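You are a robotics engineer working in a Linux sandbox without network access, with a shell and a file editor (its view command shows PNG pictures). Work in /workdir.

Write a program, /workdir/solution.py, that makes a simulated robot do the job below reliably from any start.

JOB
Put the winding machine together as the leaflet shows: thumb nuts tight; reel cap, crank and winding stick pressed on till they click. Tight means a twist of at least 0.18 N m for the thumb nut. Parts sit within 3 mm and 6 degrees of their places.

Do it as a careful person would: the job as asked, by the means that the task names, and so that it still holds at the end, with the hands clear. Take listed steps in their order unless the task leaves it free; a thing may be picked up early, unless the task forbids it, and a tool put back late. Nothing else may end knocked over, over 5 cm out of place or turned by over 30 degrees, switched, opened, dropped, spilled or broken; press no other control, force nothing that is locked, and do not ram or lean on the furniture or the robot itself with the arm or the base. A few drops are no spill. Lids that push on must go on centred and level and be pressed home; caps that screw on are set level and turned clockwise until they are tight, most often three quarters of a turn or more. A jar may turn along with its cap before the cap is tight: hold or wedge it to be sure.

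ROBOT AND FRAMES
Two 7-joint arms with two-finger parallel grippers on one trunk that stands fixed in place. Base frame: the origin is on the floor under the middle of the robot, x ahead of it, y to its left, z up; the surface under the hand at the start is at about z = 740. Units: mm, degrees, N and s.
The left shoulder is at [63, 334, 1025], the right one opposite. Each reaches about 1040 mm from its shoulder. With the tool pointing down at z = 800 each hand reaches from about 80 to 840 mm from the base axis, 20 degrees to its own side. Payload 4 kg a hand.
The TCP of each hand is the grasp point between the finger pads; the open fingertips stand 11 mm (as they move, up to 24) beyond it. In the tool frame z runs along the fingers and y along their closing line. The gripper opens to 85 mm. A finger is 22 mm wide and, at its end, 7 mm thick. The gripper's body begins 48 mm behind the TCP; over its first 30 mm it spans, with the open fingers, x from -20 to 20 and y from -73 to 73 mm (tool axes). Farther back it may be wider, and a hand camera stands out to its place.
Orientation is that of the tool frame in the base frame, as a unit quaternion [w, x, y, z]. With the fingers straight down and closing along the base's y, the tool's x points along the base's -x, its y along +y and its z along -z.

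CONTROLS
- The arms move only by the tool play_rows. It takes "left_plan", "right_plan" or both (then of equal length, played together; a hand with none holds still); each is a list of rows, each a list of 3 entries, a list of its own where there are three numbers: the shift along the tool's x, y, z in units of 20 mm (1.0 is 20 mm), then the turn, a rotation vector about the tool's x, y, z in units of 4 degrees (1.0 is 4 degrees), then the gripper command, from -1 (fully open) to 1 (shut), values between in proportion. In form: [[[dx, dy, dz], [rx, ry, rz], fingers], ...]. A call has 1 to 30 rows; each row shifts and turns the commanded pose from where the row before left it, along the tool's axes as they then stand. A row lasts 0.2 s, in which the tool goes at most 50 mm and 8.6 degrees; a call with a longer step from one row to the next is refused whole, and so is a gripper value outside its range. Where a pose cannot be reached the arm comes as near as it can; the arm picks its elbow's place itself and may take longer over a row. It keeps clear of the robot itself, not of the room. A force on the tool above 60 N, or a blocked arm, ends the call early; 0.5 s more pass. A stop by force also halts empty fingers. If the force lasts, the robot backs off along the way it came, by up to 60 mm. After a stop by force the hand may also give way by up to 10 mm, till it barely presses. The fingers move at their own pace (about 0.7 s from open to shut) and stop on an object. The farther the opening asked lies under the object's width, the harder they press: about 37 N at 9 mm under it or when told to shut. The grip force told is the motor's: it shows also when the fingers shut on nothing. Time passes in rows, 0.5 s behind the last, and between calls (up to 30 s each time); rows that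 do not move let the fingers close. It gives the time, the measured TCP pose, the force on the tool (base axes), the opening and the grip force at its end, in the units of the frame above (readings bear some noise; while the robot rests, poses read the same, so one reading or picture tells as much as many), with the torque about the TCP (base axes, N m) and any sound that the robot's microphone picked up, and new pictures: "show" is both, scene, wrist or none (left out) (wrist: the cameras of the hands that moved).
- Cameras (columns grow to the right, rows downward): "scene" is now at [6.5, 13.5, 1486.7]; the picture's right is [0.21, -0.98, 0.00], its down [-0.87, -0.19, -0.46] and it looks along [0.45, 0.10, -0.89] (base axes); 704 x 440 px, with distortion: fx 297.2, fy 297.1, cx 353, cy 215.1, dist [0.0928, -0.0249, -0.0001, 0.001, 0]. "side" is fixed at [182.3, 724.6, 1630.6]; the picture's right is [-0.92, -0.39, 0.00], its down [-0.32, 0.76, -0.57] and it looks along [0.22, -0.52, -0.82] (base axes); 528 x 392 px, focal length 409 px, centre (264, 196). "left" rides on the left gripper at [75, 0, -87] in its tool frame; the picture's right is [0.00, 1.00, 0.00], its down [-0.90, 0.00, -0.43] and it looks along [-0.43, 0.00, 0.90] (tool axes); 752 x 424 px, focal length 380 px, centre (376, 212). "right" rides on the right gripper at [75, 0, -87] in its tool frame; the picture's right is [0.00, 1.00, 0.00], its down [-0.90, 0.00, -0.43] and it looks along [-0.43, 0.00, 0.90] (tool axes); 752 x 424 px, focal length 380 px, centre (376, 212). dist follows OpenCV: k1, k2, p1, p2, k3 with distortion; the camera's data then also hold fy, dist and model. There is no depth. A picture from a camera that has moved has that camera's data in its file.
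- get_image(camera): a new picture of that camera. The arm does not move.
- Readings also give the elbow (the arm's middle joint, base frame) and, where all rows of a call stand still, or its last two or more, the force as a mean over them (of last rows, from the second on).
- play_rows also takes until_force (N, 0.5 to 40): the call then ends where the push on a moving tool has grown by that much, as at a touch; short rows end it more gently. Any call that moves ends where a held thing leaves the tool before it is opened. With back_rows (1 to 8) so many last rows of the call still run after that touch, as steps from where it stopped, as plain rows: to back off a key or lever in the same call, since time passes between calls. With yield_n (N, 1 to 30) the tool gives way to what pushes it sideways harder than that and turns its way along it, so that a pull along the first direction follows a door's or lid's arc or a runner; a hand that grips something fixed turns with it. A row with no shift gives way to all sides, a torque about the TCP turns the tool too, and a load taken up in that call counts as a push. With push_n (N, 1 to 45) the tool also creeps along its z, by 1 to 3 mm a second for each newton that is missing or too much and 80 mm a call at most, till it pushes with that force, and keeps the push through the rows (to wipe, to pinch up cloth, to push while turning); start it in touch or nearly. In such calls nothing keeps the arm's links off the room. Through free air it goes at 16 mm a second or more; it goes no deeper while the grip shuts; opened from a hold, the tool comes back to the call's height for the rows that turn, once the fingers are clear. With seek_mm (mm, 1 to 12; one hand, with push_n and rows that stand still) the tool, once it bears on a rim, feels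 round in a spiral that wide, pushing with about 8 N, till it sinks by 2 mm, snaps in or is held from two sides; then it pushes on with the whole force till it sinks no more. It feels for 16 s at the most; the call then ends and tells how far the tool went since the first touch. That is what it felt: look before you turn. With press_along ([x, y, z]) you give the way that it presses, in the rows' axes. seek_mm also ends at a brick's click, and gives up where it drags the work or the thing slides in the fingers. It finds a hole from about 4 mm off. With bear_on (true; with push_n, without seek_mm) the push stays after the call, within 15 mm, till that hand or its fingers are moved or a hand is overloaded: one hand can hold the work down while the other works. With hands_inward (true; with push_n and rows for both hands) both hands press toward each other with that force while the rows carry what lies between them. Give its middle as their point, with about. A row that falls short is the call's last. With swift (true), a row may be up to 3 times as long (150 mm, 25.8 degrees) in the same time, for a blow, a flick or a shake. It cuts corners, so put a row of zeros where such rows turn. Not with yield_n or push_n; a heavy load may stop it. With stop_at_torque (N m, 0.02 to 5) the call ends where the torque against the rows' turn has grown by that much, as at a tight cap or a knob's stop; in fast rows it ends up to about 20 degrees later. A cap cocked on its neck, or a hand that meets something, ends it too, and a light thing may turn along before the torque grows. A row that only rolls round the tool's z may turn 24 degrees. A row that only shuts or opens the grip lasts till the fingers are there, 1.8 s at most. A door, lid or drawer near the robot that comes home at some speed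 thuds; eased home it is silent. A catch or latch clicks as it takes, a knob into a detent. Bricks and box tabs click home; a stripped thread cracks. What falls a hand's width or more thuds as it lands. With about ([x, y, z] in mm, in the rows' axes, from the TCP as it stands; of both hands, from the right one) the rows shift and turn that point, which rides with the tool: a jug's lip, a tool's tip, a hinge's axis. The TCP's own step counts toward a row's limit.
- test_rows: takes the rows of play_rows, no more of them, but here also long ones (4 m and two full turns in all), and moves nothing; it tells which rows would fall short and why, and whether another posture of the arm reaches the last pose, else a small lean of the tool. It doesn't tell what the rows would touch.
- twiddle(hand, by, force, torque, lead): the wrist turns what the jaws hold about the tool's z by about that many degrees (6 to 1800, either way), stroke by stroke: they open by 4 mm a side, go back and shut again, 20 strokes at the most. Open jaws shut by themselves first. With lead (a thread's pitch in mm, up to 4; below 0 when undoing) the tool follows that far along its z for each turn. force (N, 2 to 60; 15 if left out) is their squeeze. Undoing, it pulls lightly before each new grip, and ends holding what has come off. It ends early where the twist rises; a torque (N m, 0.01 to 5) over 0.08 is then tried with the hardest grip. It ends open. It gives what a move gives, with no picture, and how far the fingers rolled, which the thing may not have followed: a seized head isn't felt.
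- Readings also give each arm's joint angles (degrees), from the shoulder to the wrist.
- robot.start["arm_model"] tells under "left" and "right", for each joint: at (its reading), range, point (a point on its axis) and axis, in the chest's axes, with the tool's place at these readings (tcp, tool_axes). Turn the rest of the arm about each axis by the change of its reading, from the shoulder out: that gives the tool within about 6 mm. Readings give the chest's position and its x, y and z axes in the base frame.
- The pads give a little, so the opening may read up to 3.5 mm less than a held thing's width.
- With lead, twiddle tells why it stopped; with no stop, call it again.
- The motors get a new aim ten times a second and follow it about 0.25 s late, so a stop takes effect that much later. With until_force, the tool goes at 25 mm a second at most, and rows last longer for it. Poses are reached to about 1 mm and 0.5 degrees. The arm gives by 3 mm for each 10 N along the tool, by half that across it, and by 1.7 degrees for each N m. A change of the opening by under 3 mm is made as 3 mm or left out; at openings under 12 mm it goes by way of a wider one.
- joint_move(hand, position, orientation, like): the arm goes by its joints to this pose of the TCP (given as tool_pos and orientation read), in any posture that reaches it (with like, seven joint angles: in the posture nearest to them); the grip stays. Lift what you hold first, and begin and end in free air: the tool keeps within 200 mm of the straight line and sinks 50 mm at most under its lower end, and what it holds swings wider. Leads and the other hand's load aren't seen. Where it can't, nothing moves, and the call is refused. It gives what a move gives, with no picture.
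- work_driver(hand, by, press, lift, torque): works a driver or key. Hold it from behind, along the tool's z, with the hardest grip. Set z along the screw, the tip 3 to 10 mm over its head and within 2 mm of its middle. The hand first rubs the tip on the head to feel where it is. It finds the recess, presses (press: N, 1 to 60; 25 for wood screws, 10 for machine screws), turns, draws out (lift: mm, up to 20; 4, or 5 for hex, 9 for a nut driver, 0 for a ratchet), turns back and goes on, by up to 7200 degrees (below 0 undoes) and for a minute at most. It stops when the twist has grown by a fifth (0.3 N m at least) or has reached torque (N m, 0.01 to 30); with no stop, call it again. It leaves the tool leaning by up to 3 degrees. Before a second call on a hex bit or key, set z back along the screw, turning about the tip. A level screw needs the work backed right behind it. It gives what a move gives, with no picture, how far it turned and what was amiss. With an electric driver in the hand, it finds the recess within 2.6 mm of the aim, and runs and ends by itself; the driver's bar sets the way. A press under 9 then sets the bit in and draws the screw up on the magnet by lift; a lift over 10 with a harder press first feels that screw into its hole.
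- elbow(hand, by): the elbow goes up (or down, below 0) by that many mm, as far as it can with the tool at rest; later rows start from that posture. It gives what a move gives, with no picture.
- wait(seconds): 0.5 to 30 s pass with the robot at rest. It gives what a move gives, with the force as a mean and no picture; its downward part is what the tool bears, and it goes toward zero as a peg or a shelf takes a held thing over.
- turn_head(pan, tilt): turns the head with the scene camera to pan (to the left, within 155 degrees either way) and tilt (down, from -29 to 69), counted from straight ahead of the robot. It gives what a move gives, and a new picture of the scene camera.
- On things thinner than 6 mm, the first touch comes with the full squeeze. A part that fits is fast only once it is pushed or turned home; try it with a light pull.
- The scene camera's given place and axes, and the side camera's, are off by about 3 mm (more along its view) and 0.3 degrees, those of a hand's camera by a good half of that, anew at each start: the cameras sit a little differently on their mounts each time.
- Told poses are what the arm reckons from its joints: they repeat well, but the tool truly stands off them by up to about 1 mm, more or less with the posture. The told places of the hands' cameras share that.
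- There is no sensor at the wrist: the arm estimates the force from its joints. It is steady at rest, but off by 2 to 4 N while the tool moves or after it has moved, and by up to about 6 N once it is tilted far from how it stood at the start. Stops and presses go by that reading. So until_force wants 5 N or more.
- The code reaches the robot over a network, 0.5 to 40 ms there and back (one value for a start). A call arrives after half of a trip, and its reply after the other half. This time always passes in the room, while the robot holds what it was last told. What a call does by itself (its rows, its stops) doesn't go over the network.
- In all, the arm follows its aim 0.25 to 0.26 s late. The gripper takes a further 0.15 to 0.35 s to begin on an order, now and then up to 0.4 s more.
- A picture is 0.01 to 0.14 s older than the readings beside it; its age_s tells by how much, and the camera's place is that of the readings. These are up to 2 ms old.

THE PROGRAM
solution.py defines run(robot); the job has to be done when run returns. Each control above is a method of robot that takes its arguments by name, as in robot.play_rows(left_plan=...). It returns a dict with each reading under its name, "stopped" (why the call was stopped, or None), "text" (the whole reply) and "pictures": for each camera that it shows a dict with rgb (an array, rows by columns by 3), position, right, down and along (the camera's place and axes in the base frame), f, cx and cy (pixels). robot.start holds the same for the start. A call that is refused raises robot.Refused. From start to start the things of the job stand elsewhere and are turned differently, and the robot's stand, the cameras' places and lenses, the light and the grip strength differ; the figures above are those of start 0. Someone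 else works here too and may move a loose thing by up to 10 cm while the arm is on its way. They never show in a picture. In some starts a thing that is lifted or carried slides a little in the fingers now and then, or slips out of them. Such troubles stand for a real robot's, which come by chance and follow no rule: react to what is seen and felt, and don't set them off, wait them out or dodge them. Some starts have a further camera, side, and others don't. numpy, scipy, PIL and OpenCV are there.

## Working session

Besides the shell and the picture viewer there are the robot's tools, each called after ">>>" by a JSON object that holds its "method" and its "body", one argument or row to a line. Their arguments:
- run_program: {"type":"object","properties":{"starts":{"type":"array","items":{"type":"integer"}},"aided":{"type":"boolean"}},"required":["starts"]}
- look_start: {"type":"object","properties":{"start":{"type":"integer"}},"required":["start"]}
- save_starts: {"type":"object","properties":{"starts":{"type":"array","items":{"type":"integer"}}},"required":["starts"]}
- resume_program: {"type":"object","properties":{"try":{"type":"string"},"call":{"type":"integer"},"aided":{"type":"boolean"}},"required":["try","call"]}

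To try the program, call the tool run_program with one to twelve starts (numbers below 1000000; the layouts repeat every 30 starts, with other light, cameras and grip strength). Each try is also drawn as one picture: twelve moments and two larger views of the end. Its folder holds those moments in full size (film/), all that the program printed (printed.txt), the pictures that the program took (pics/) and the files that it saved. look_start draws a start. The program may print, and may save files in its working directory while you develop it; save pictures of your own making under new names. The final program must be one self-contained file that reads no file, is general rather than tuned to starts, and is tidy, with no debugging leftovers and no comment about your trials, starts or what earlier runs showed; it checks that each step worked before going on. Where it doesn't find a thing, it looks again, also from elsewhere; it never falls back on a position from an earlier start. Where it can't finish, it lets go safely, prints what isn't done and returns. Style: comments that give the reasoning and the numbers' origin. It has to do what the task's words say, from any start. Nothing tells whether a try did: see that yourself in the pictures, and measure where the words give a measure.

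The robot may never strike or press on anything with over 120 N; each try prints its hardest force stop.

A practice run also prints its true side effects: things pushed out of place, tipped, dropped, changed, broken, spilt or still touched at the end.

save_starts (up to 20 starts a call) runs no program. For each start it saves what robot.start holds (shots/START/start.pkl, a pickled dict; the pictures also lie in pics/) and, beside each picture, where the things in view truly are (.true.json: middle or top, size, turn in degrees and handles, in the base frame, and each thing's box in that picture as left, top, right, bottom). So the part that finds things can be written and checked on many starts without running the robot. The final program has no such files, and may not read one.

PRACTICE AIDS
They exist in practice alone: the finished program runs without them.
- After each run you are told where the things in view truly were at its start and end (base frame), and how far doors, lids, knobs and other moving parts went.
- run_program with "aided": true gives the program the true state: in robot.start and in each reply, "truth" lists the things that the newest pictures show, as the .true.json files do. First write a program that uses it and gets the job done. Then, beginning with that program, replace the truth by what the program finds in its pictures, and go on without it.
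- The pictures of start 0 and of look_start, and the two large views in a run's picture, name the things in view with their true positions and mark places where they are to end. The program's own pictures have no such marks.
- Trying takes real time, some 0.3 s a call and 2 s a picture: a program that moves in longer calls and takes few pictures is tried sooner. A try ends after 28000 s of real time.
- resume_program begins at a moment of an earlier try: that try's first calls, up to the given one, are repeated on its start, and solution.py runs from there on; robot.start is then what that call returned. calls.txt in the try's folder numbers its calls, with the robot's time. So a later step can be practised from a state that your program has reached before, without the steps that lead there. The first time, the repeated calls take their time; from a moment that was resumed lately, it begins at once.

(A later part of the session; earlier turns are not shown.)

>>> {"method": "run_program", "body": {
  "starts": [1021,1022,1024,1025,1026,1027,1029,1030,1033,1040,1043,1049]
}}

```text
start 1021: the program ran to its end; ended at 1588 s after 588 calls; force stops 0; side effects: none; picture: runs/019_start1021/film.png
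truly, at the start (base frame, mm): drive wheel middle [643.0, -454.0, 768.0], turned -91.0 degrees; idler wheel middle [535.0, -359.0, 752.0], turned 75.0 degrees; spindle wheel middle [647.0, -304.0, 768.0], turned -91.0 degrees; spacer sleeve middle [669.0, 422.0, 750.0], turned 155.0 degrees; spacer sleeve middle [737.0, 179.0, 755.0], turned -89.0 degrees; bridge bar middle [735.0, -381.0, 761.0], turned -91.0 degrees; tension disc middle [671.0, 237.0, 749.0], turned -89.0 degrees; tension disc middle [672.0, 177.0, 749.0], turned -89.0 degrees; tension spring middle [612.0, 176.0, 753.0], turned -89.0 degrees; strip reel middle [748.0, 429.0, 753.0], turned -7.0 degrees; guide roller middle [611.0, 236.0, 757.0], turned -89.0 degrees; thumb nut middle [535.0, 281.0, 752.0], turned -160.0 degrees; thumb nut middle [551.0, 234.0, 752.0], turned -89.0 degrees; thumb nut middle [552.0, 174.0, 752.0], turned -89.0 degrees; reel cap middle [527.0, 345.0, 753.0], turned -97.0 degrees; hand crank middle [542.0, -470.0, 754.0], turned 121.0 degrees
truly, at the end (base frame, mm): drive wheel middle [707.0, -115.0, 777.0], turned -92.0 degrees; idler wheel middle [707.0, -68.0, 760.0], turned 141.0 degrees; spindle wheel middle [707.0, -36.0, 776.0], turned -93.0 degrees; spacer sleeve middle [707.0, -162.0, 760.0], turned 154.0 degrees; spacer sleeve middle [706.0, 10.0, 760.0], turned -88.0 degrees; bridge bar middle [707.0, -75.0, 774.0], turned -90.0 degrees; tension disc middle [639.0, -5.0, 762.0], turned -89.0 degrees; tension disc middle [639.0, -5.0, 754.0], turned -89.0 degrees; tension spring middle [639.0, -5.0, 774.0], turned -60.0 degrees; strip reel middle [652.0, 66.0, 763.0], turned -8.0 degrees; guide roller middle [635.0, -70.0, 762.0], turned -89.0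 degrees; thumb nut middle [639.0, -5.0, 788.0], turned -120.0 degrees; thumb nut middle [707.0, 10.0, 785.0], turned -100.0 degrees; thumb nut middle [707.0, -162.0, 785.0], turned -99.0 degrees; reel cap middle [652.0, 65.0, 786.0], turned -160.0 degrees; hand crank middle [707.0, -132.0, 808.0], turned -90.0 degrees
Trying again: the right arm was stopped on its way (stopped in row 11 (right hand): the held thing left the tool; the commanded pose is now the measured one).
Trying again: the drive wheel slipped out of the fingers.

start 1022: the program ran to its end; ended at 1504 s after 522 calls; force stops 0; side effects: none; picture: runs/019_start1022/film.png
truly, at the start (base frame, mm): drive wheel middle [475.0, -357.0, 768.0], turned -99.0 degrees; idler wheel middle [487.0, -278.0, 752.0], turned -99.0 degrees; spindle wheel middle [498.0, -209.0, 768.0], turned -99.0 degrees; spacer sleeve middle [584.0, 514.0, 750.0], turned -91.0 degrees; spacer sleeve middle [590.0, 277.0, 755.0], turned -89.0 degrees; bridge bar middle [575.0, -297.0, 761.0], turned -99.0 degrees; tension disc middle [517.0, 523.0, 744.0], turned -55.0 degrees; tension disc middle [525.0, 276.0, 749.0], turned -89.0 degrees; tension spring middle [465.0, 276.0, 753.0], turned -89.0 degrees; strip reel middle [568.0, 427.0, 758.0], turned -89.0 degrees; guide roller middle [464.0, 336.0, 757.0], turned -89.0 degrees; thumb nut middle [403.0, 395.0, 752.0], turned -89.0 degrees; thumb nut middle [404.0, 335.0, 752.0], turned -89.0 degrees; thumb nut middle [405.0, 275.0, 752.0], turned -89.0 degrees; reel cap middle [396.0, 452.0, 753.0], turned -117.0 degrees; hand crank middle [388.0, -262.0, 754.0], turned -9.0 degrees
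truly, at the end (base frame, mm): drive wheel middle [557.0, -15.0, 777.0], turned -99.0 degrees; idler wheel middle [557.0, 33.0, 760.0], turned -99.0 degrees; spindle wheel middle [557.0, 64.0, 776.0], turned -101.0 degrees; spacer sleeve middle [557.0, -62.0, 760.0], turned -91.0 degrees; spacer sleeve middle [556.0, 110.0, 760.0], turned -89.0 degrees; bridge bar middle [557.0, 25.0, 774.0], turned -90.0 degrees; tension disc middle [488.0, 96.0, 762.0], turned -55.0 degrees; tension disc middle [488.0, 96.0, 754.0], turned -90.0 degrees; tension spring middle [488.0, 95.0, 774.0], turned -105.0 degrees; strip reel middle [501.0, 166.0, 763.0], turned -89.0 degrees; guide roller middle [485.0, 31.0, 762.0], turned -89.0 degrees; thumb nut middle [557.0, 110.0, 785.0], turned -100.0 degrees; thumb nut middle [489.0, 95.0, 788.0], turned -100.0 degrees; thumb nut middle [557.0, -62.0, 785.0], turned -101.0 degrees; reel cap middle [502.0, 165.0, 786.0], turned -116.0 degrees; hand crank middle [557.0, -32.0, 808.0], turned -89.0 degrees

start 1024: the program ran to its end; ended at 1563 s after 567 calls; force stops 0; side effects: none; picture: runs/019_start1024/film.png
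truly, at the start (base frame, mm): drive wheel middle [466.0, -440.0, 768.0], turned -93.0 degrees; idler wheel middle [470.0, -360.0, 752.0], turned -93.0 degrees; spindle wheel middle [473.0, -291.0, 768.0], turned -93.0 degrees; spacer sleeve middle [586.0, 238.0, 755.0], turned -88.0 degrees; spacer sleeve middle [587.0, 178.0, 755.0], turned -88.0 degrees; bridge bar middle [559.0, -370.0, 761.0], turned -93.0 degrees; tension disc middle [482.0, 427.0, 744.0], turned -160.0 degrees; tension disc middle [522.0, 177.0, 749.0], turned -88.0 degrees; tension spring middle [462.0, 175.0, 753.0], turned -88.0 degrees; strip reel middle [563.0, 328.0, 758.0], turned -88.0 degrees; guide roller middle [383.0, 298.0, 757.0], turned -102.0 degrees; thumb nut middle [378.0, 355.0, 752.0], turned 45.0 degrees; thumb nut middle [401.0, 234.0, 752.0], turned -88.0 degrees; thumb nut middle [402.0, 174.0, 752.0], turned -88.0 degrees; reel cap middle [535.0, 412.0, 748.0], turned 156.0 degrees; hand crank middle [372.0, -456.0, 754.0], turned -114.0 degrees
truly, at the end (base frame, mm): drive wheel middle [557.0, -116.0, 777.0], turned -94.0 degrees; idler wheel middle [557.0, -68.0, 760.0], turned -94.0 degrees; spindle wheel middle [557.0, -36.0, 776.0], turned -99.0 degrees; spacer sleeve middle [557.0, 9.0, 760.0], turned -88.0 degrees; spacer sleeve middle [558.0, -162.0, 760.0], turned -88.0 degrees; bridge bar middle [556.0, -75.0, 774.0], turned -90.0 degrees; tension disc middle [489.0, -5.0, 762.0], turned -160.0 degrees; tension disc middle [490.0, -5.0, 754.0], turned -89.0 degrees; strip reel middle [503.0, 65.0, 763.0], turned -88.0 degrees; guide roller middle [485.0, -69.0, 762.0], turned -102.0 degrees; thumb nut middle [557.0, 10.0, 785.0], turned 33.0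 degrees; thumb nut middle [489.0, -5.0, 788.0], turned -100.0 degrees; thumb nut middle [557.0, -162.0, 785.0], turned -100.0 degrees; reel cap middle [502.0, 65.0, 786.0], turned 156.0 degrees; hand crank middle [557.0, -133.0, 808.0], turned -90.0 degrees; winding stick middle [557.0, -37.0, 823.0], turned -98.0 degrees

start 1025: the program ran to its end; ended at 1706 s after 640 calls; force stops 0; side effects: none; picture: runs/019_start1025/film.png
truly, at the start (base frame, mm): drive wheel middle [585.0, -399.0, 763.0], turned -171.0 degrees; idler wheel middle [592.0, -235.0, 752.0], turned -90.0 degrees; spindle wheel middle [592.0, -165.0, 768.0], turned -90.0 degrees; spacer sleeve middle [474.0, 445.0, 755.0], turned -108.0 degrees; spacer sleeve middle [682.0, 280.0, 755.0], turned -90.0 degrees; bridge bar middle [682.0, -240.0, 761.0], turned -90.0 degrees; tension disc middle [617.0, 340.0, 749.0], turned -90.0 degrees; tension disc middle [617.0, 280.0, 749.0], turned -90.0 degrees; tension spring middle [557.0, 280.0, 753.0], turned -90.0 degrees; strip reel middle [662.0, 430.0, 758.0], turned -90.0 degrees; guide roller middle [606.0, 523.0, 752.0], turned 41.0 degrees; thumb nut middle [480.0, 398.0, 752.0], turned 57.0 degrees; thumb nut middle [497.0, 340.0, 752.0], turned -90.0 degrees; thumb nut middle [497.0, 280.0, 752.0], turned -90.0 degrees; reel cap middle [676.0, 525.0, 748.0], turned -11.0 degrees; hand crank middle [495.0, -288.0, 754.0], turned -179.0 degrees
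truly, at the end (base frame, mm): drive wheel middle [657.0, -16.0, 777.0], turned -171.0 degrees; idler wheel middle [657.0, 32.0, 760.0], turned -90.0 degrees; spindle wheel middle [657.0, 64.0, 776.0], turned -90.0 degrees; spacer sleeve middle [657.0, -62.0, 760.0], turned 166.0 degrees; spacer sleeve middle [657.0, 110.0, 760.0], turned -89.0 degrees; bridge bar middle [656.0, 24.0, 774.0], turned -90.0 degrees; tension disc middle [589.0, 94.0, 762.0], turned -90.0 degrees; tension disc middle [589.0, 95.0, 754.0], turned -90.0 degrees; strip reel middle [602.0, 166.0, 763.0], turned -90.0 degrees; guide roller middle [585.0, 30.0, 762.0], turned 41.0 degrees; thumb nut middle [657.0, -62.0, 785.0], turned -17.0 degrees; thumb nut middle [657.0, 110.0, 785.0], turned -104.0 degrees; thumb nut middle [589.0, 95.0, 788.0], turned -96.0 degrees; reel cap middle [602.0, 165.0, 786.0], turned -12.0 degrees; hand crank middle [657.0, -33.0, 808.0], turned -90.0 degrees; winding stick middle [657.0, 63.0, 823.0], turned -90.0 degrees
Trying again: the right arm was stopped on its way (stopped in row 4 (right hand): the held thing left the tool; the commanded pose is now the measured one).
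Trying again: the bridge bar slipped out of the fingers.
Trying again: the thumb nut is not where it was seen.
Trying again: the crank slipped out of the fingers.

start 1026: the program ran to its end; ended at 1572 s after 580 calls; force stops 0; side effects: none; picture: runs/019_start1026/film.png
truly, at the start (base frame, mm): drive wheel middle [492.0, -365.0, 768.0], turned -90.0 degrees; idler wheel middle [377.0, -277.0, 752.0], turned -158.0 degrees; spindle wheel middle [492.0, -215.0, 768.0], turned -90.0 degrees; spacer sleeve middle [580.0, 284.0, 755.0], turned -91.0 degrees; spacer sleeve middle [579.0, 224.0, 755.0], turned -91.0 degrees; bridge bar middle [582.0, -290.0, 761.0], turned -90.0 degrees; tension disc middle [515.0, 285.0, 749.0], turned -91.0 degrees; tension disc middle [514.0, 225.0, 749.0], turned -91.0 degrees; tension spring middle [454.0, 226.0, 753.0], turned -91.0 degrees; strip reel middle [561.0, 374.0, 758.0], turned -91.0 degrees; guide roller middle [455.0, 286.0, 757.0], turned -91.0 degrees; thumb nut middle [371.0, 403.0, 752.0], turned -165.0 degrees; thumb nut middle [408.0, 470.0, 747.0], turned 171.0 degrees; thumb nut middle [394.0, 226.0, 752.0], turned -91.0 degrees; reel cap middle [461.0, 466.0, 748.0], turned 73.0 degrees; hand crank middle [401.0, -439.0, 749.0], turned -175.0 degrees
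truly, at the end (base frame, mm): drive wheel middle [557.0, -66.0, 777.0], turned -90.0 degrees; idler wheel middle [556.0, -18.0, 760.0], turned -83.0 degrees; spindle wheel middle [557.0, 14.0, 776.0], turned -75.0 degrees; spacer sleeve middle [557.0, -113.0, 760.0], turned -91.0 degrees; spacer sleeve middle [557.0, 59.0, 760.0], turned -90.0 degrees; bridge bar middle [556.0, -27.0, 774.0], turned -90.0 degrees; tension disc middle [489.0, 45.0, 762.0], turned -102.0 degrees; tension disc middle [489.0, 45.0, 754.0], turned -91.0 degrees; tension spring middle [489.0, 45.0, 774.0], turned -64.0 degrees; strip reel middle [502.0, 115.0, 763.0], turned -92.0 degrees; guide roller middle [485.0, -20.0, 762.0], turned -91.0 degrees; thumb nut middle [557.0, 60.0, 785.0], turned 102.0 degrees; thumb nut middle [489.0, 45.0, 788.0], turned 160.0 degrees; thumb nut middle [557.0, -112.0, 785.0], turned -105.0 degrees; reel cap middle [502.0, 115.0, 786.0], turned 72.0 degrees; hand crank middle [557.0, -83.0, 808.0], turned -90.0 degrees
Trying again: the spring is not where it was seen.
Trying again: the crank lies a little otherwise than it was seen.
Trying again: the crank lies a little otherwise than it was seen.

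start 1027: the program ran to its end; ended at 1652 s after 626 calls; force stops 0; side effects: none; picture: runs/019_start1027/film.png
truly, at the start (base frame, mm): drive wheel middle [522.0, -298.0, 768.0], turned -96.0 degrees; idler wheel middle [531.0, -218.0, 752.0], turned -96.0 degrees; spindle wheel middle [539.0, -149.0, 768.0], turned -96.0 degrees; spacer sleeve middle [632.0, 390.0, 755.0], turned -90.0 degrees; spacer sleeve middle [632.0, 330.0, 755.0], turned -90.0 degrees; bridge bar middle [620.0, -233.0, 761.0], turned -96.0 degrees; tension disc middle [614.0, 573.0, 744.0], turned 59.0 degrees; tension disc middle [567.0, 330.0, 749.0], turned -90.0 degrees; tension spring middle [507.0, 330.0, 753.0], turned -90.0 degrees; strip reel middle [612.0, 480.0, 758.0], turned -90.0 degrees; guide roller middle [507.0, 390.0, 757.0], turned -90.0 degrees; thumb nut middle [491.0, 571.0, 747.0], turned 132.0 degrees; thumb nut middle [426.0, 520.0, 752.0], turned 83.0 degrees; thumb nut middle [447.0, 330.0, 752.0], turned -90.0 degrees; reel cap middle [537.0, 571.0, 748.0], turned 58.0 degrees; hand crank middle [426.0, -292.0, 754.0], turned 117.0 degrees
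truly, at the end (base frame, mm): drive wheel middle [606.0, 34.0, 777.0], turned -94.0 degrees; idler wheel middle [606.0, 83.0, 760.0], turned -96.0 degrees; spindle wheel middle [607.0, 114.0, 776.0], turned -149.0 degrees; spacer sleeve middle [606.0, 160.0, 760.0], turned -90.0 degrees; spacer sleeve middle [607.0, -13.0, 760.0], turned -90.0 degrees; bridge bar middle [607.0, 74.0, 774.0], turned -90.0 degrees; tension disc middle [538.0, 145.0, 762.0], turned 59.0 degrees; tension disc middle [538.0, 145.0, 754.0], turned -90.0 degrees; tension spring middle [539.0, 145.0, 774.0], turned -61.0 degrees; strip reel middle [551.0, 214.0, 763.0], turned -90.0 degrees; guide roller middle [534.0, 80.0, 762.0], turned -90.0 degrees; thumb nut middle [607.0, -12.0, 785.0], turned 121.0 degrees; thumb nut middle [539.0, 145.0, 788.0], turned 66.0 degrees; thumb nut middle [607.0, 160.0, 785.0], turned -102.0 degrees; reel cap middle [552.0, 215.0, 786.0], turned 60.0 degrees; hand crank middle [606.0, 17.0, 808.0], turned -91.0 degrees
Trying again: the spindle wheel is not where it was seen.
Trying again: the left arm was stopped on its way (stopped in row 4 (left hand): the held thing left the tool; the commanded pose is now the measured one).
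Trying again: the thumb nut slipped out of the fingers.
Trying again: the left arm was stopped on its way (stopped in row 11 (left hand): the held thing left the tool; the commanded pose is now the measured one).
Trying again: the disc slipped out of the fingers.

start 1029: the program ran to its end; ended at 1564 s after 571 calls; force stops 0; side effects: none; picture: runs/019_start1029/film.png
truly, at the start (base frame, mm): drive wheel middle [540.0, -338.0, 768.0], turned -85.0 degrees; idler wheel middle [532.0, -259.0, 752.0], turned -85.0 degrees; spindle wheel middle [526.0, -189.0, 768.0], turned -85.0 degrees; spacer sleeve middle [618.0, 521.0, 750.0], turned -49.0 degrees; spacer sleeve middle [632.0, 280.0, 755.0], turned -90.0 degrees; bridge bar middle [622.0, -256.0, 761.0], turned -85.0 degrees; tension disc middle [567.0, 340.0, 749.0], turned -90.0 degrees; tension disc middle [567.0, 280.0, 749.0], turned -90.0 degrees; tension spring middle [507.0, 280.0, 753.0], turned -90.0 degrees; strip reel middle [612.0, 430.0, 758.0], turned -90.0 degrees; guide roller middle [417.0, 513.0, 752.0], turned 179.0 degrees; thumb nut middle [420.0, 422.0, 752.0], turned 102.0 degrees; thumb nut middle [442.0, 355.0, 752.0], turned -54.0 degrees; thumb nut middle [447.0, 280.0, 752.0], turned -90.0 degrees; reel cap middle [519.0, 528.0, 748.0], turned -176.0 degrees; hand crank middle [452.0, -364.0, 754.0], turned -101.0 degrees
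truly, at the end (base frame, mm): drive wheel middle [607.0, -16.0, 777.0], turned -85.0 degrees; idler wheel middle [606.0, 32.0, 760.0], turned -85.0 degrees; spindle wheel middle [607.0, 64.0, 776.0], turned -83.0 degrees; spacer sleeve middle [607.0, -62.0, 760.0], turned -51.0 degrees; spacer sleeve middle [607.0, 110.0, 760.0], turned -90.0 degrees; bridge bar middle [607.0, 25.0, 774.0], turned -90.0 degrees; tension disc middle [539.0, 95.0, 762.0], turned -90.0 degrees; tension disc middle [538.0, 95.0, 754.0], turned -90.0 degrees; tension spring middle [539.0, 94.0, 774.0], turned -55.0 degrees; strip reel middle [552.0, 165.0, 763.0], turned -90.0 degrees; guide roller middle [535.0, 31.0, 762.0], turned 178.0 degrees; thumb nut middle [539.0, 95.0, 788.0], turned 3.0 degrees; thumb nut middle [607.0, 110.0, 785.0], turned -64.0 degrees; thumb nut middle [607.0, -62.0, 785.0], turned -102.0 degrees; reel cap middle [552.0, 165.0, 786.0], turned -176.0 degrees; hand crank middle [607.0, -33.0, 808.0], turned -90.0 degrees
Trying again: the idler wheel is not where it was seen.

start 1030: the program ran to its end; ended at 1563 s after 556 calls; force stops 0; side effects: none; picture: runs/019_start1030/film.png
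truly, at the start (base frame, mm): drive wheel middle [542.0, -365.0, 768.0], turned -90.0 degrees; idler wheel middle [526.0, -448.0, 747.0], turned 100.0 degrees; spindle wheel middle [542.0, -215.0, 768.0], turned -90.0 degrees; spacer sleeve middle [632.0, 290.0, 755.0], turned -90.0 degrees; spacer sleeve middle [632.0, 230.0, 755.0], turned -90.0 degrees; bridge bar middle [632.0, -290.0, 761.0], turned -90.0 degrees; tension disc middle [667.0, 484.0, 744.0], turned 11.0 degrees; tension disc middle [567.0, 230.0, 749.0], turned -90.0 degrees; tension spring middle [507.0, 230.0, 753.0], turned -90.0 degrees; strip reel middle [521.0, 468.0, 753.0], turned 50.0 degrees; guide roller middle [448.0, 399.0, 757.0], turned 11.0 degrees; thumb nut middle [447.0, 350.0, 752.0], turned -90.0 degrees; thumb nut middle [447.0, 290.0, 752.0], turned -90.0 degrees; thumb nut middle [447.0, 230.0, 752.0], turned -90.0 degrees; reel cap middle [532.0, 380.0, 753.0], turned -90.0 degrees; hand crank middle [418.0, -330.0, 754.0], turned -81.0 degrees
truly, at the end (base frame, mm): drive wheel middle [607.0, -66.0, 777.0], turned -91.0 degrees; idler wheel middle [606.0, -18.0, 760.0], turned 100.0 degrees; spindle wheel middle [607.0, 14.0, 776.0], turned -90.0 degrees; spacer sleeve middle [607.0, -113.0, 760.0], turned -91.0 degrees; spacer sleeve middle [607.0, 60.0, 760.0], turned -90.0 degrees; bridge bar middle [607.0, -27.0, 774.0], turned -90.0 degrees; tension disc middle [539.0, 45.0, 762.0], turned 10.0 degrees; tension disc middle [539.0, 45.0, 754.0], turned -90.0 degrees; strip reel middle [552.0, 116.0, 763.0], turned 50.0 degrees; guide roller middle [535.0, -20.0, 762.0], turned 11.0 degrees; thumb nut middle [607.0, 60.0, 785.0], turned -105.0 degrees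; thumb nut middle [607.0, -112.0, 785.0], turned -106.0 degrees; thumb nut middle [539.0, 45.0, 788.0], turned -105.0 degrees; reel cap middle [552.0, 115.0, 786.0], turned -90.0 degrees; hand crank middle [607.0, -83.0, 808.0], turned -90.0 degrees; winding stick middle [606.0, 14.0, 823.0], turned -90.0 degrees

start 1033: the program ran to its end; ended at 1572 s after 590 calls; force stops 0; side effects: none; picture: runs/019_start1033/film.png
truly, at the start (base frame, mm): drive wheel middle [461.0, -319.0, 768.0], turned -90.0 degrees; idler wheel middle [462.0, -239.0, 752.0], turned -90.0 degrees; spindle wheel middle [462.0, -169.0, 768.0], turned -90.0 degrees; spacer sleeve middle [371.0, 529.0, 750.0], turned 17.0 degrees; spacer sleeve middle [582.0, 280.0, 755.0], turned -90.0 degrees; bridge bar middle [552.0, -244.0, 761.0], turned -90.0 degrees; tension disc middle [368.0, 340.0, 749.0], turned 167.0 degrees; tension disc middle [517.0, 280.0, 749.0], turned -90.0 degrees; tension spring middle [457.0, 280.0, 753.0], turned -90.0 degrees; strip reel middle [562.0, 430.0, 758.0], turned -90.0 degrees; guide roller middle [503.0, 506.0, 752.0], turned 35.0 degrees; thumb nut middle [384.0, 418.0, 752.0], turned -127.0 degrees; thumb nut middle [367.0, 470.0, 752.0], turned 100.0 degrees; thumb nut middle [397.0, 280.0, 752.0], turned -90.0 degrees; reel cap middle [559.0, 501.0, 748.0], turned 66.0 degrees; hand crank middle [372.0, -261.0, 763.0], turned -90.0 degrees
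truly, at the end (base frame, mm): drive wheel middle [557.0, -15.0, 777.0], turned -91.0 degrees; idler wheel middle [556.0, 32.0, 760.0], turned -90.0 degrees; spindle wheel middle [557.0, 64.0, 776.0], turned -122.0 degrees; spacer sleeve middle [557.0, -63.0, 760.0], turned 16.0 degrees; spacer sleeve middle [557.0, 109.0, 760.0], turned -104.0 degrees; bridge bar middle [556.0, 24.0, 774.0], turned -90.0 degrees; tension disc middle [489.0, 95.0, 762.0], turned 77.0 degrees; tension disc middle [489.0, 96.0, 754.0], turned -90.0 degrees; tension spring middle [489.0, 96.0, 774.0], turned -106.0 degrees; strip reel middle [501.0, 165.0, 763.0], turned -90.0 degrees; guide roller middle [485.0, 30.0, 762.0], turned 35.0 degrees; thumb nut middle [557.0, 110.0, 785.0], turned -136.0 degrees; thumb nut middle [489.0, 95.0, 788.0], turned 142.0 degrees; thumb nut middle [557.0, -62.0, 785.0], turned -102.0 degrees; reel cap middle [502.0, 165.0, 786.0], turned 66.0 degrees; hand crank middle [557.0, -32.0, 808.0], turned -91.0 degrees
Trying again: the spindle wheel is not where it was seen.
Trying again: the left arm was stopped on its way (stopped in row 17 (left hand): the held thing left the tool; the commanded pose is now the measured one).
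Trying again: the thumb nut slipped out of the fingers.

start 1040: the program ran to its end; ended at 1640 s after 601 calls; force stops 0; side effects: none; picture: runs/019_start1040/film.png
truly, at the start (base frame, mm): drive wheel middle [588.0, -296.0, 768.0], turned -91.0 degrees; idler wheel middle [590.0, -216.0, 752.0], turned -91.0 degrees; spindle wheel middle [591.0, -146.0, 768.0], turned -91.0 degrees; spacer sleeve middle [619.0, 574.0, 750.0], turned 160.0 degrees; spacer sleeve middle [682.0, 330.0, 755.0], turned -90.0 degrees; bridge bar middle [680.0, -223.0, 761.0], turned -91.0 degrees; tension disc middle [617.0, 390.0, 749.0], turned -90.0 degrees; tension disc middle [617.0, 330.0, 749.0], turned -90.0 degrees; tension spring middle [557.0, 330.0, 753.0], turned -90.0 degrees; strip reel middle [662.0, 480.0, 758.0], turned -90.0 degrees; guide roller middle [713.0, 582.0, 752.0], turned 139.0 degrees; thumb nut middle [472.0, 443.0, 752.0], turned 93.0 degrees; thumb nut middle [497.0, 390.0, 752.0], turned -90.0 degrees; thumb nut middle [497.0, 330.0, 752.0], turned -90.0 degrees; reel cap middle [517.0, 560.0, 748.0], turned -16.0 degrees; hand crank middle [489.0, -201.0, 754.0], turned 165.0 degrees
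truly, at the end (base frame, mm): drive wheel middle [657.0, 34.0, 777.0], turned -91.0 degrees; idler wheel middle [657.0, 82.0, 760.0], turned -91.0 degrees; spindle wheel middle [657.0, 113.0, 776.0], turned -91.0 degrees; spacer sleeve middle [657.0, -13.0, 760.0], turned 161.0 degrees; spacer sleeve middle [657.0, 159.0, 760.0], turned -90.0 degrees; bridge bar middle [657.0, 73.0, 774.0], turned -90.0 degrees; tension disc middle [589.0, 145.0, 762.0], turned -91.0 degrees; tension disc middle [589.0, 145.0, 754.0], turned -91.0 degrees; tension spring middle [589.0, 144.0, 774.0], turned -56.0 degrees; strip reel middle [602.0, 215.0, 763.0], turned -90.0 degrees; guide roller middle [585.0, 80.0, 762.0], turned 140.0 degrees; thumb nut middle [657.0, 160.0, 785.0], turned 2.0 degrees; thumb nut middle [589.0, 145.0, 788.0], turned -99.0 degrees; thumb nut middle [657.0, -12.0, 785.0], turned -103.0 degrees; reel cap middle [602.0, 215.0, 786.0], turned -16.0 degrees; hand crank middle [657.0, 17.0, 808.0], turned -90.0 degrees
Trying again: the thumb nut is not where it was seen.

start 1043: the program ran to its end; ended at 1502 s after 568 calls; force stops 0; side effects: none; picture: runs/019_start1043/film.png
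truly, at the start (base frame, mm): drive wheel middle [585.0, -366.0, 768.0], turned -87.0 degrees; idler wheel middle [481.0, -402.0, 752.0], turned -107.0 degrees; spindle wheel middle [576.0, -217.0, 768.0], turned -87.0 degrees; spacer sleeve middle [682.0, 290.0, 755.0], turned -90.0 degrees; spacer sleeve middle [682.0, 230.0, 755.0], turned -90.0 degrees; bridge bar middle [671.0, -286.0, 761.0], turned -87.0 degrees; tension disc middle [675.0, 482.0, 744.0], turned 27.0 degrees; tension disc middle [617.0, 230.0, 749.0], turned -90.0 degrees; tension spring middle [557.0, 230.0, 753.0], turned -90.0 degrees; strip reel middle [662.0, 380.0, 758.0], turned -90.0 degrees; guide roller middle [491.0, 333.0, 757.0], turned 17.0 degrees; thumb nut middle [604.0, 485.0, 747.0], turned -87.0 degrees; thumb nut middle [505.0, 479.0, 747.0], turned -51.0 degrees; thumb nut middle [497.0, 230.0, 752.0], turned -90.0 degrees; reel cap middle [582.0, 380.0, 753.0], turned -90.0 degrees; hand crank middle [492.0, -314.0, 763.0], turned -87.0 degrees
truly, at the end (base frame, mm): drive wheel middle [657.0, -65.0, 777.0], turned -80.0 degrees; idler wheel middle [657.0, -18.0, 760.0], turned -107.0 degrees; spindle wheel middle [657.0, 14.0, 776.0], turned -86.0 degrees; bridge bar middle [657.0, -25.0, 774.0], turned -90.0 degrees; tension disc middle [589.0, 44.0, 762.0], turned 27.0 degrees; tension disc middle [589.0, 45.0, 754.0], turned -90.0 degrees; strip reel middle [602.0, 115.0, 763.0], turned -90.0 degrees; guide roller middle [585.0, -21.0, 762.0], turned 14.0 degrees; thumb nut middle [657.0, 60.0, 785.0], turned -95.0 degrees; thumb nut middle [589.0, 45.0, 788.0], turned -62.0 degrees; thumb nut middle [657.0, -112.0, 785.0], turned -102.0 degrees; reel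 cap middle [602.0, 115.0, 786.0], turned -103.0 degrees; hand crank middle [657.0, -82.0, 808.0], turned -91.0 degrees; winding stick middle [657.0, 13.0, 823.0], turned -86.0 degrees
Trying again: the right arm was stopped on its way (stopped in row 5 (right hand): the held thing left the tool; the commanded pose is now the measured one).
Trying again: the drive wheel slipped out of the fingers.

start 1049: the program ran to its end; ended at 1642 s after 589 calls; force stops 0; side effects: none; picture: runs/019_start1049/film.png
truly, at the start (base frame, mm): drive wheel middle [471.0, -443.0, 768.0], turned -93.0 degrees; idler wheel middle [476.0, -363.0, 752.0], turned -93.0 degrees; spindle wheel middle [480.0, -293.0, 768.0], turned -93.0 degrees; spacer sleeve middle [582.0, 240.0, 755.0], turned -90.0 degrees; spacer sleeve middle [582.0, 180.0, 755.0], turned -90.0 degrees; bridge bar middle [566.0, -373.0, 761.0], turned -93.0 degrees; tension disc middle [574.0, 431.0, 744.0], turned -44.0 degrees; tension disc middle [517.0, 180.0, 749.0], turned -90.0 degrees; tension spring middle [457.0, 180.0, 753.0], turned -90.0 degrees; strip reel middle [473.0, 434.0, 753.0], turned -61.0 degrees; guide roller middle [457.0, 240.0, 757.0], turned -90.0 degrees; thumb nut middle [397.0, 300.0, 752.0], turned -90.0 degrees; thumb nut middle [383.0, 249.0, 752.0], turned 80.0 degrees; thumb nut middle [397.0, 180.0, 752.0], turned -90.0 degrees; reel cap middle [406.0, 400.0, 748.0], turned -134.0 degrees; hand crank middle [381.0, -444.0, 754.0], turned 101.0 degrees
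truly, at the end (base frame, mm): drive wheel middle [557.0, -115.0, 777.0], turned -93.0 degrees; idler wheel middle [557.0, -68.0, 760.0], turned -93.0 degrees; spindle wheel middle [557.0, -36.0, 776.0], turned -94.0 degrees; spacer sleeve middle [557.0, 10.0, 760.0], turned -90.0 degrees; spacer sleeve middle [557.0, -162.0, 760.0], turned -91.0 degrees; bridge bar middle [557.0, -75.0, 774.0], turned -90.0 degrees; tension disc middle [489.0, -4.0, 762.0], turned -36.0 degrees; tension disc middle [489.0, -5.0, 754.0], turned -91.0 degrees; tension spring middle [489.0, -5.0, 774.0], turned -76.0 degrees; strip reel middle [502.0, 65.0, 763.0], turned -61.0 degrees; guide roller middle [485.0, -70.0, 762.0], turned -90.0 degrees; thumb nut middle [557.0, 10.0, 785.0], turned -102.0 degrees; thumb nut middle [557.0, -162.0, 785.0], turned 69.0 degrees; thumb nut middle [489.0, -5.0, 788.0], turned -99.0 degrees; reel cap middle [502.0, 65.0, 786.0], turned -134.0 degrees; hand crank middle [557.0, -132.0, 808.0], turned -90.0 degrees
Trying again: the right arm was stopped on its way (stopped in row 12 (right hand): the held thing left the tool; the commanded pose is now the measured one).
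Trying again: the crank slipped out of the fingers.
Trying again: the crank slipped out of the fingers.
```

```bash
cd /workdir; md5sum solution.py; ls runs | tail -15; ls runs/019_start1021 runs/019_start1021/film; ls runs/019_start1021/pics | tail -12
```

```text
fdb40e86cb6b47fa6ef1b3502ff82ebf  solution.py
018_start205
018_start207
018_start222
019_start1021
019_start1022
019_start1024
019_start1025
019_start1026
019_start1027
019_start1029
019_start1030
019_start1033
019_start1040
019_start1043
019_start1049
runs/019_start1021:
calls.txt
film
film.png
pics
printed.txt
solution.py

runs/019_start1021/film:
00_0s.png
01_39s.png
02_101s.png
03_125s.png
04_180s.png
05_253s.png
06_359s.png
07_640s.png
08_967s.png
09_1179s.png
10_1379s.png
11_1588s.png
576_right.json
576_right.png
585_right.json
585_right.png
606_right.json
606_right.png
611_right.json
611_right.png
620_right.json
620_right.png
640_right.json
640_right.png
```

View /workdir/runs/019_start1021/film.png

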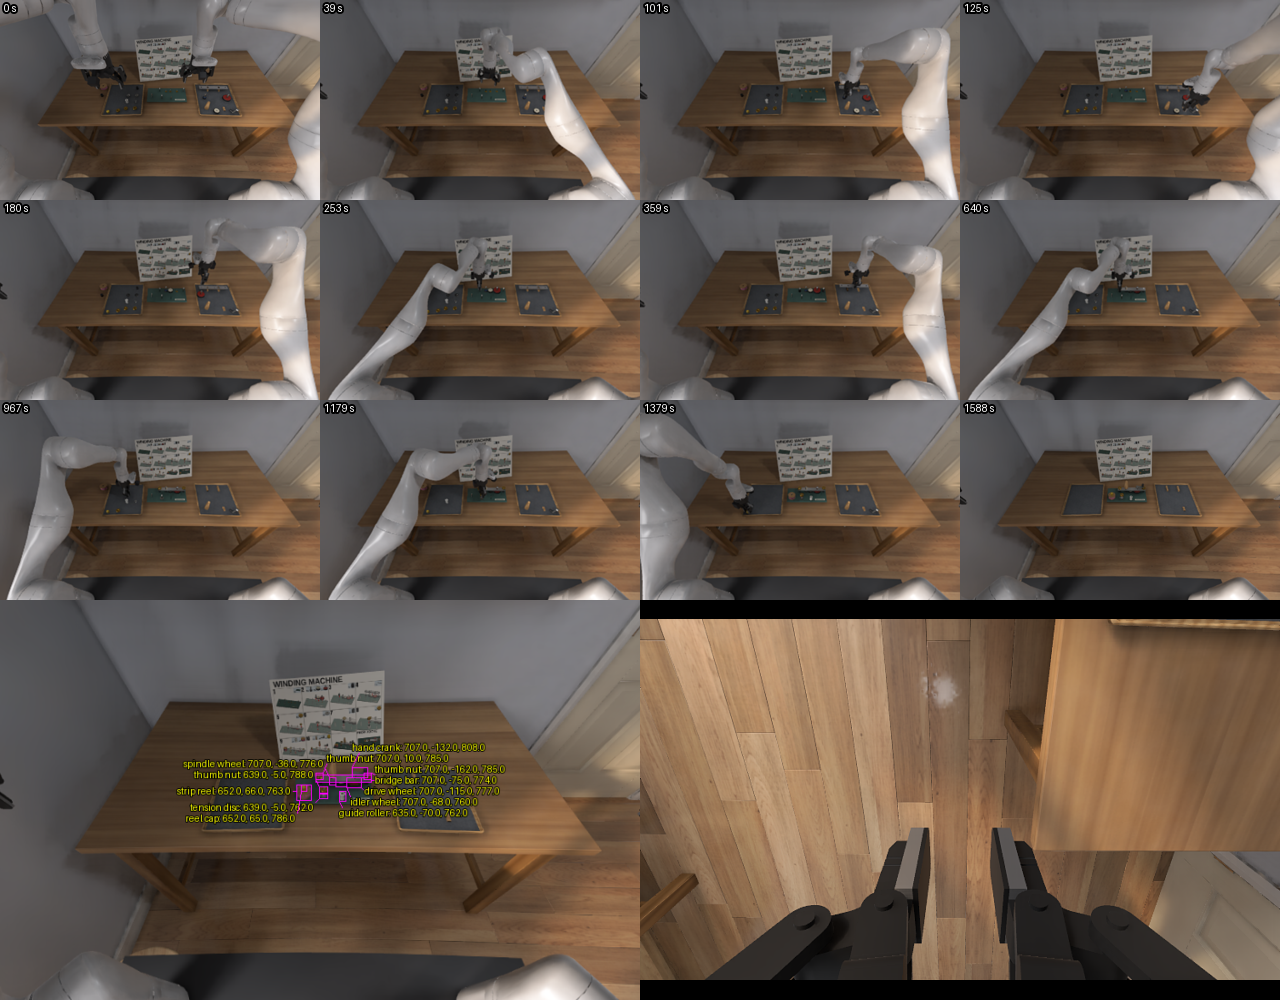

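```bash
cd /workdir; python3 -c "
from PIL import Image
import glob
for d in sorted(glob.glob('runs/019_*')):
    f=sorted(glob.glob(d+'/film/*.png'))[-1]
    print(d, f, Image.open(f).size, Image.open(d+'/film.png').size)
"; for d in runs/019_*; do echo == $d; tail -4 $d/printed.txt; done
```

```text
runs/019_start1021 runs/019_start1021/film/11_1588s.png (640, 400) (1280, 1000)
runs/019_start1022 runs/019_start1022/film/11_1504s.png (640, 400) (1280, 1000)
runs/019_start1024 runs/019_start1024/film/11_1563s.png (640, 400) (1280, 1000)
runs/019_start1025 runs/019_start1025/film/11_1706s.png (640, 400) (1280, 1000)
runs/019_start1026 runs/019_start1026/film/11_1572s.png (640, 400) (1280, 1000)
runs/019_start1027 runs/019_start1027/film/11_1652s.png (640, 400) (1280, 1000)
runs/019_start1029 runs/019_start1029/film/11_1564s.png (640, 400) (1280, 1000)
runs/019_start1030 runs/019_start1030/film/11_1563s.png (640, 400) (1280, 1000)
runs/019_start1033 runs/019_start1033/film/11_1572s.png (640, 400) (1280, 1000)
runs/019_start1040 runs/019_start1040/film/11_1640s.png (640, 400) (1280, 1000)
runs/019_start1043 runs/019_start1043/film/11_1502s.png (640, 400) (1280, 1000)
runs/019_start1049 runs/019_start1049/film/11_1642s.png (640, 400) (1280, 1000)
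== runs/019_start1021
Trying again: the right arm was stopped on its way (stopped in row 11 (right hand): the held thing left the tool; the commanded pose is now the measured one).
Trying again: the drive wheel slipped out of the fingers.
== runs/019_start1022
== runs/019_start1024
== runs/019_start1025
Trying again: the right arm was stopped on its way (stopped in row 4 (right hand): the held thing left the tool; the commanded pose is now the measured one).
Trying again: the bridge bar slipped out of the fingers.
Trying again: the thumb nut is not where it was seen.
Trying again: the crank slipped out of the fingers.
== runs/019_start1026
Trying again: the spring is not where it was seen.
Trying again: the crank lies a little otherwise than it was seen.
Trying again: the crank lies a little otherwise than it was seen.
== runs/019_start1027
Trying again: the left arm was stopped on its way (stopped in row 4 (left hand): the held thing left the tool; the commanded pose is now the measured one).
Trying again: the thumb nut slipped out of the fingers.
Trying again: the left arm was stopped on its way (stopped in row 11 (left hand): the held thing left the tool; the commanded pose is now the measured one).
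Trying again: the disc slipped out of the fingers.
== runs/019_start1029
Trying again: the idler wheel is not where it was seen.
== runs/019_start1030
== runs/019_start1033
Trying again: the spindle wheel is not where it was seen.
Trying again: the left arm was stopped on its way (stopped in row 17 (left hand): the held thing left the tool; the commanded pose is now the measured one).
Trying again: the thumb nut slipped out of the fingers.
== runs/019_start1040
Trying again: the thumb nut is not where it was seen.
== runs/019_start1043
Trying again: the right arm was stopped on its way (stopped in row 5 (right hand): the held thing left the tool; the commanded pose is now the measured one).
Trying again: the drive wheel slipped out of the fingers.
== runs/019_start1049
Trying again: the right arm was stopped on its way (stopped in row 12 (right hand): the held thing left the tool; the commanded pose is now the measured one).
Trying again: the crank slipped out of the fingers.
Trying again: the crank slipped out of the fingers.
```

```bash
cd /workdir; cat > /tmp/endm.py <<'E'
from PIL import Image, ImageDraw
import glob, numpy as np, cv2
ds=sorted(glob.glob('runs/019_*'))
W,H=640,300
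out=Image.new('RGB',(W*3,H*4))
for i,d in enumerate(ds):
    f=sorted(glob.glob(d+'/film/*.png'))[-1]
    im=Image.open(f).convert('RGB')
    a=np.array(im).astype(int)
    g=(a[...,1]>a[...,0]+12)&(a[...,1]>=a[...,2]-8)
    n,l,st,c=cv2.connectedComponentsWithStats(cv2.dilate(g.astype(np.uint8),np.ones((5,5))))
    k=1+np.argmax(st[1:,4]); cx,cy=c[k]
    cr=im.crop((int(cx-64),int(cy-38),int(cx+64),int(cy+22))).resize((W,H),Image.LANCZOS)
    b=np.array(cr).astype(float); b=np.clip((b/np.percentile(b,99.5))**0.8*255,0,255).astype(np.uint8)
    cr=Image.fromarray(b); ImageDraw.Draw(cr).text((4,4),d[-4:],fill=(255,255,0))
    out.paste(cr,((i%3)*W,(i//3)*H))
out.save('end_montage_019.png')
E
python3 /tmp/endm.py; sed -n 1,80p solution.py
```

```text
"""Put the winding machine together as its leaflet shows."""
import math
from collections import Counter, namedtuple
from functools import cached_property, lru_cache

import cv2
import numpy as np
from scipy.spatial import ConvexHull
from scipy.spatial.transform import Rotation


# ---------------------------------------------------------------- geometry

UP = np.array([0.0, 0.0, 1.0])


def unit(v):
    return v / np.linalg.norm(v, axis=-1, keepdims=True)


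def turn(axis, degrees):
    return Rotation.from_rotvec(unit(np.asarray(axis, float)) * math.radians(degrees)).as_matrix()


def rotvec(matrix):
    return Rotation.from_matrix(matrix).as_rotvec()


def angle_between(a, b):
    return math.degrees(math.acos(np.clip(unit(a) @ unit(b), -1, 1)))


def heading(v):
    return math.degrees(math.atan2(v[1], v[0]))


def wrap(degrees):
    return (degrees + 180) % 360 - 180


class Pose:
    """A rigid placement: the columns of R are its axes, t is its origin."""

    def __init__(self, t=(0, 0, 0), R=np.eye(3)):
        self.t, self.R = np.array(t, float), np.array(R, float)

    def __matmul__(self, other):
        return Pose(self(other.t), self.R @ other.R)

    def __call__(self, points):
        return np.asarray(points, float) @ self.R.T + self.t

    def local(self, points):
        return (np.asarray(points, float) - self.t) @ self.R

    def inverse(self):
        return Pose(-self.t @ self.R, self.R.T)

    def shifted(self, by):
        return Pose(self.t + by, self.R)

    def twisted(self, twist, pivot):
        """Shifted by twist[:3] and turned by the rotation vector twist[3:] about pivot."""
        R = Rotation.from_rotvec(twist[3:]).as_matrix()
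        return Pose(pivot + R @ (self.t - pivot) + twist[:3], R @ self.R)


def level(x, y, z, yaw=0.0):
    return Pose((x, y, z), turn(UP, yaw))


# ---------------------------------------------------------------- shapes

def ring(radius, z, centre=(0, 0), spacing=2.0):
    """Points round a level circle, their tangents and their outward directions."""
    n = max(12, 4 * round(math.pi * radius / spacing / 2))
    a = (np.arange(n) + 0.5) * 2 * math.pi / n
    out = np.column_stack([np.cos(a), np.sin(a), np.zeros(n)])
    return out * radius + [centre[0], centre[1], z], np.cross(UP, out), out
```

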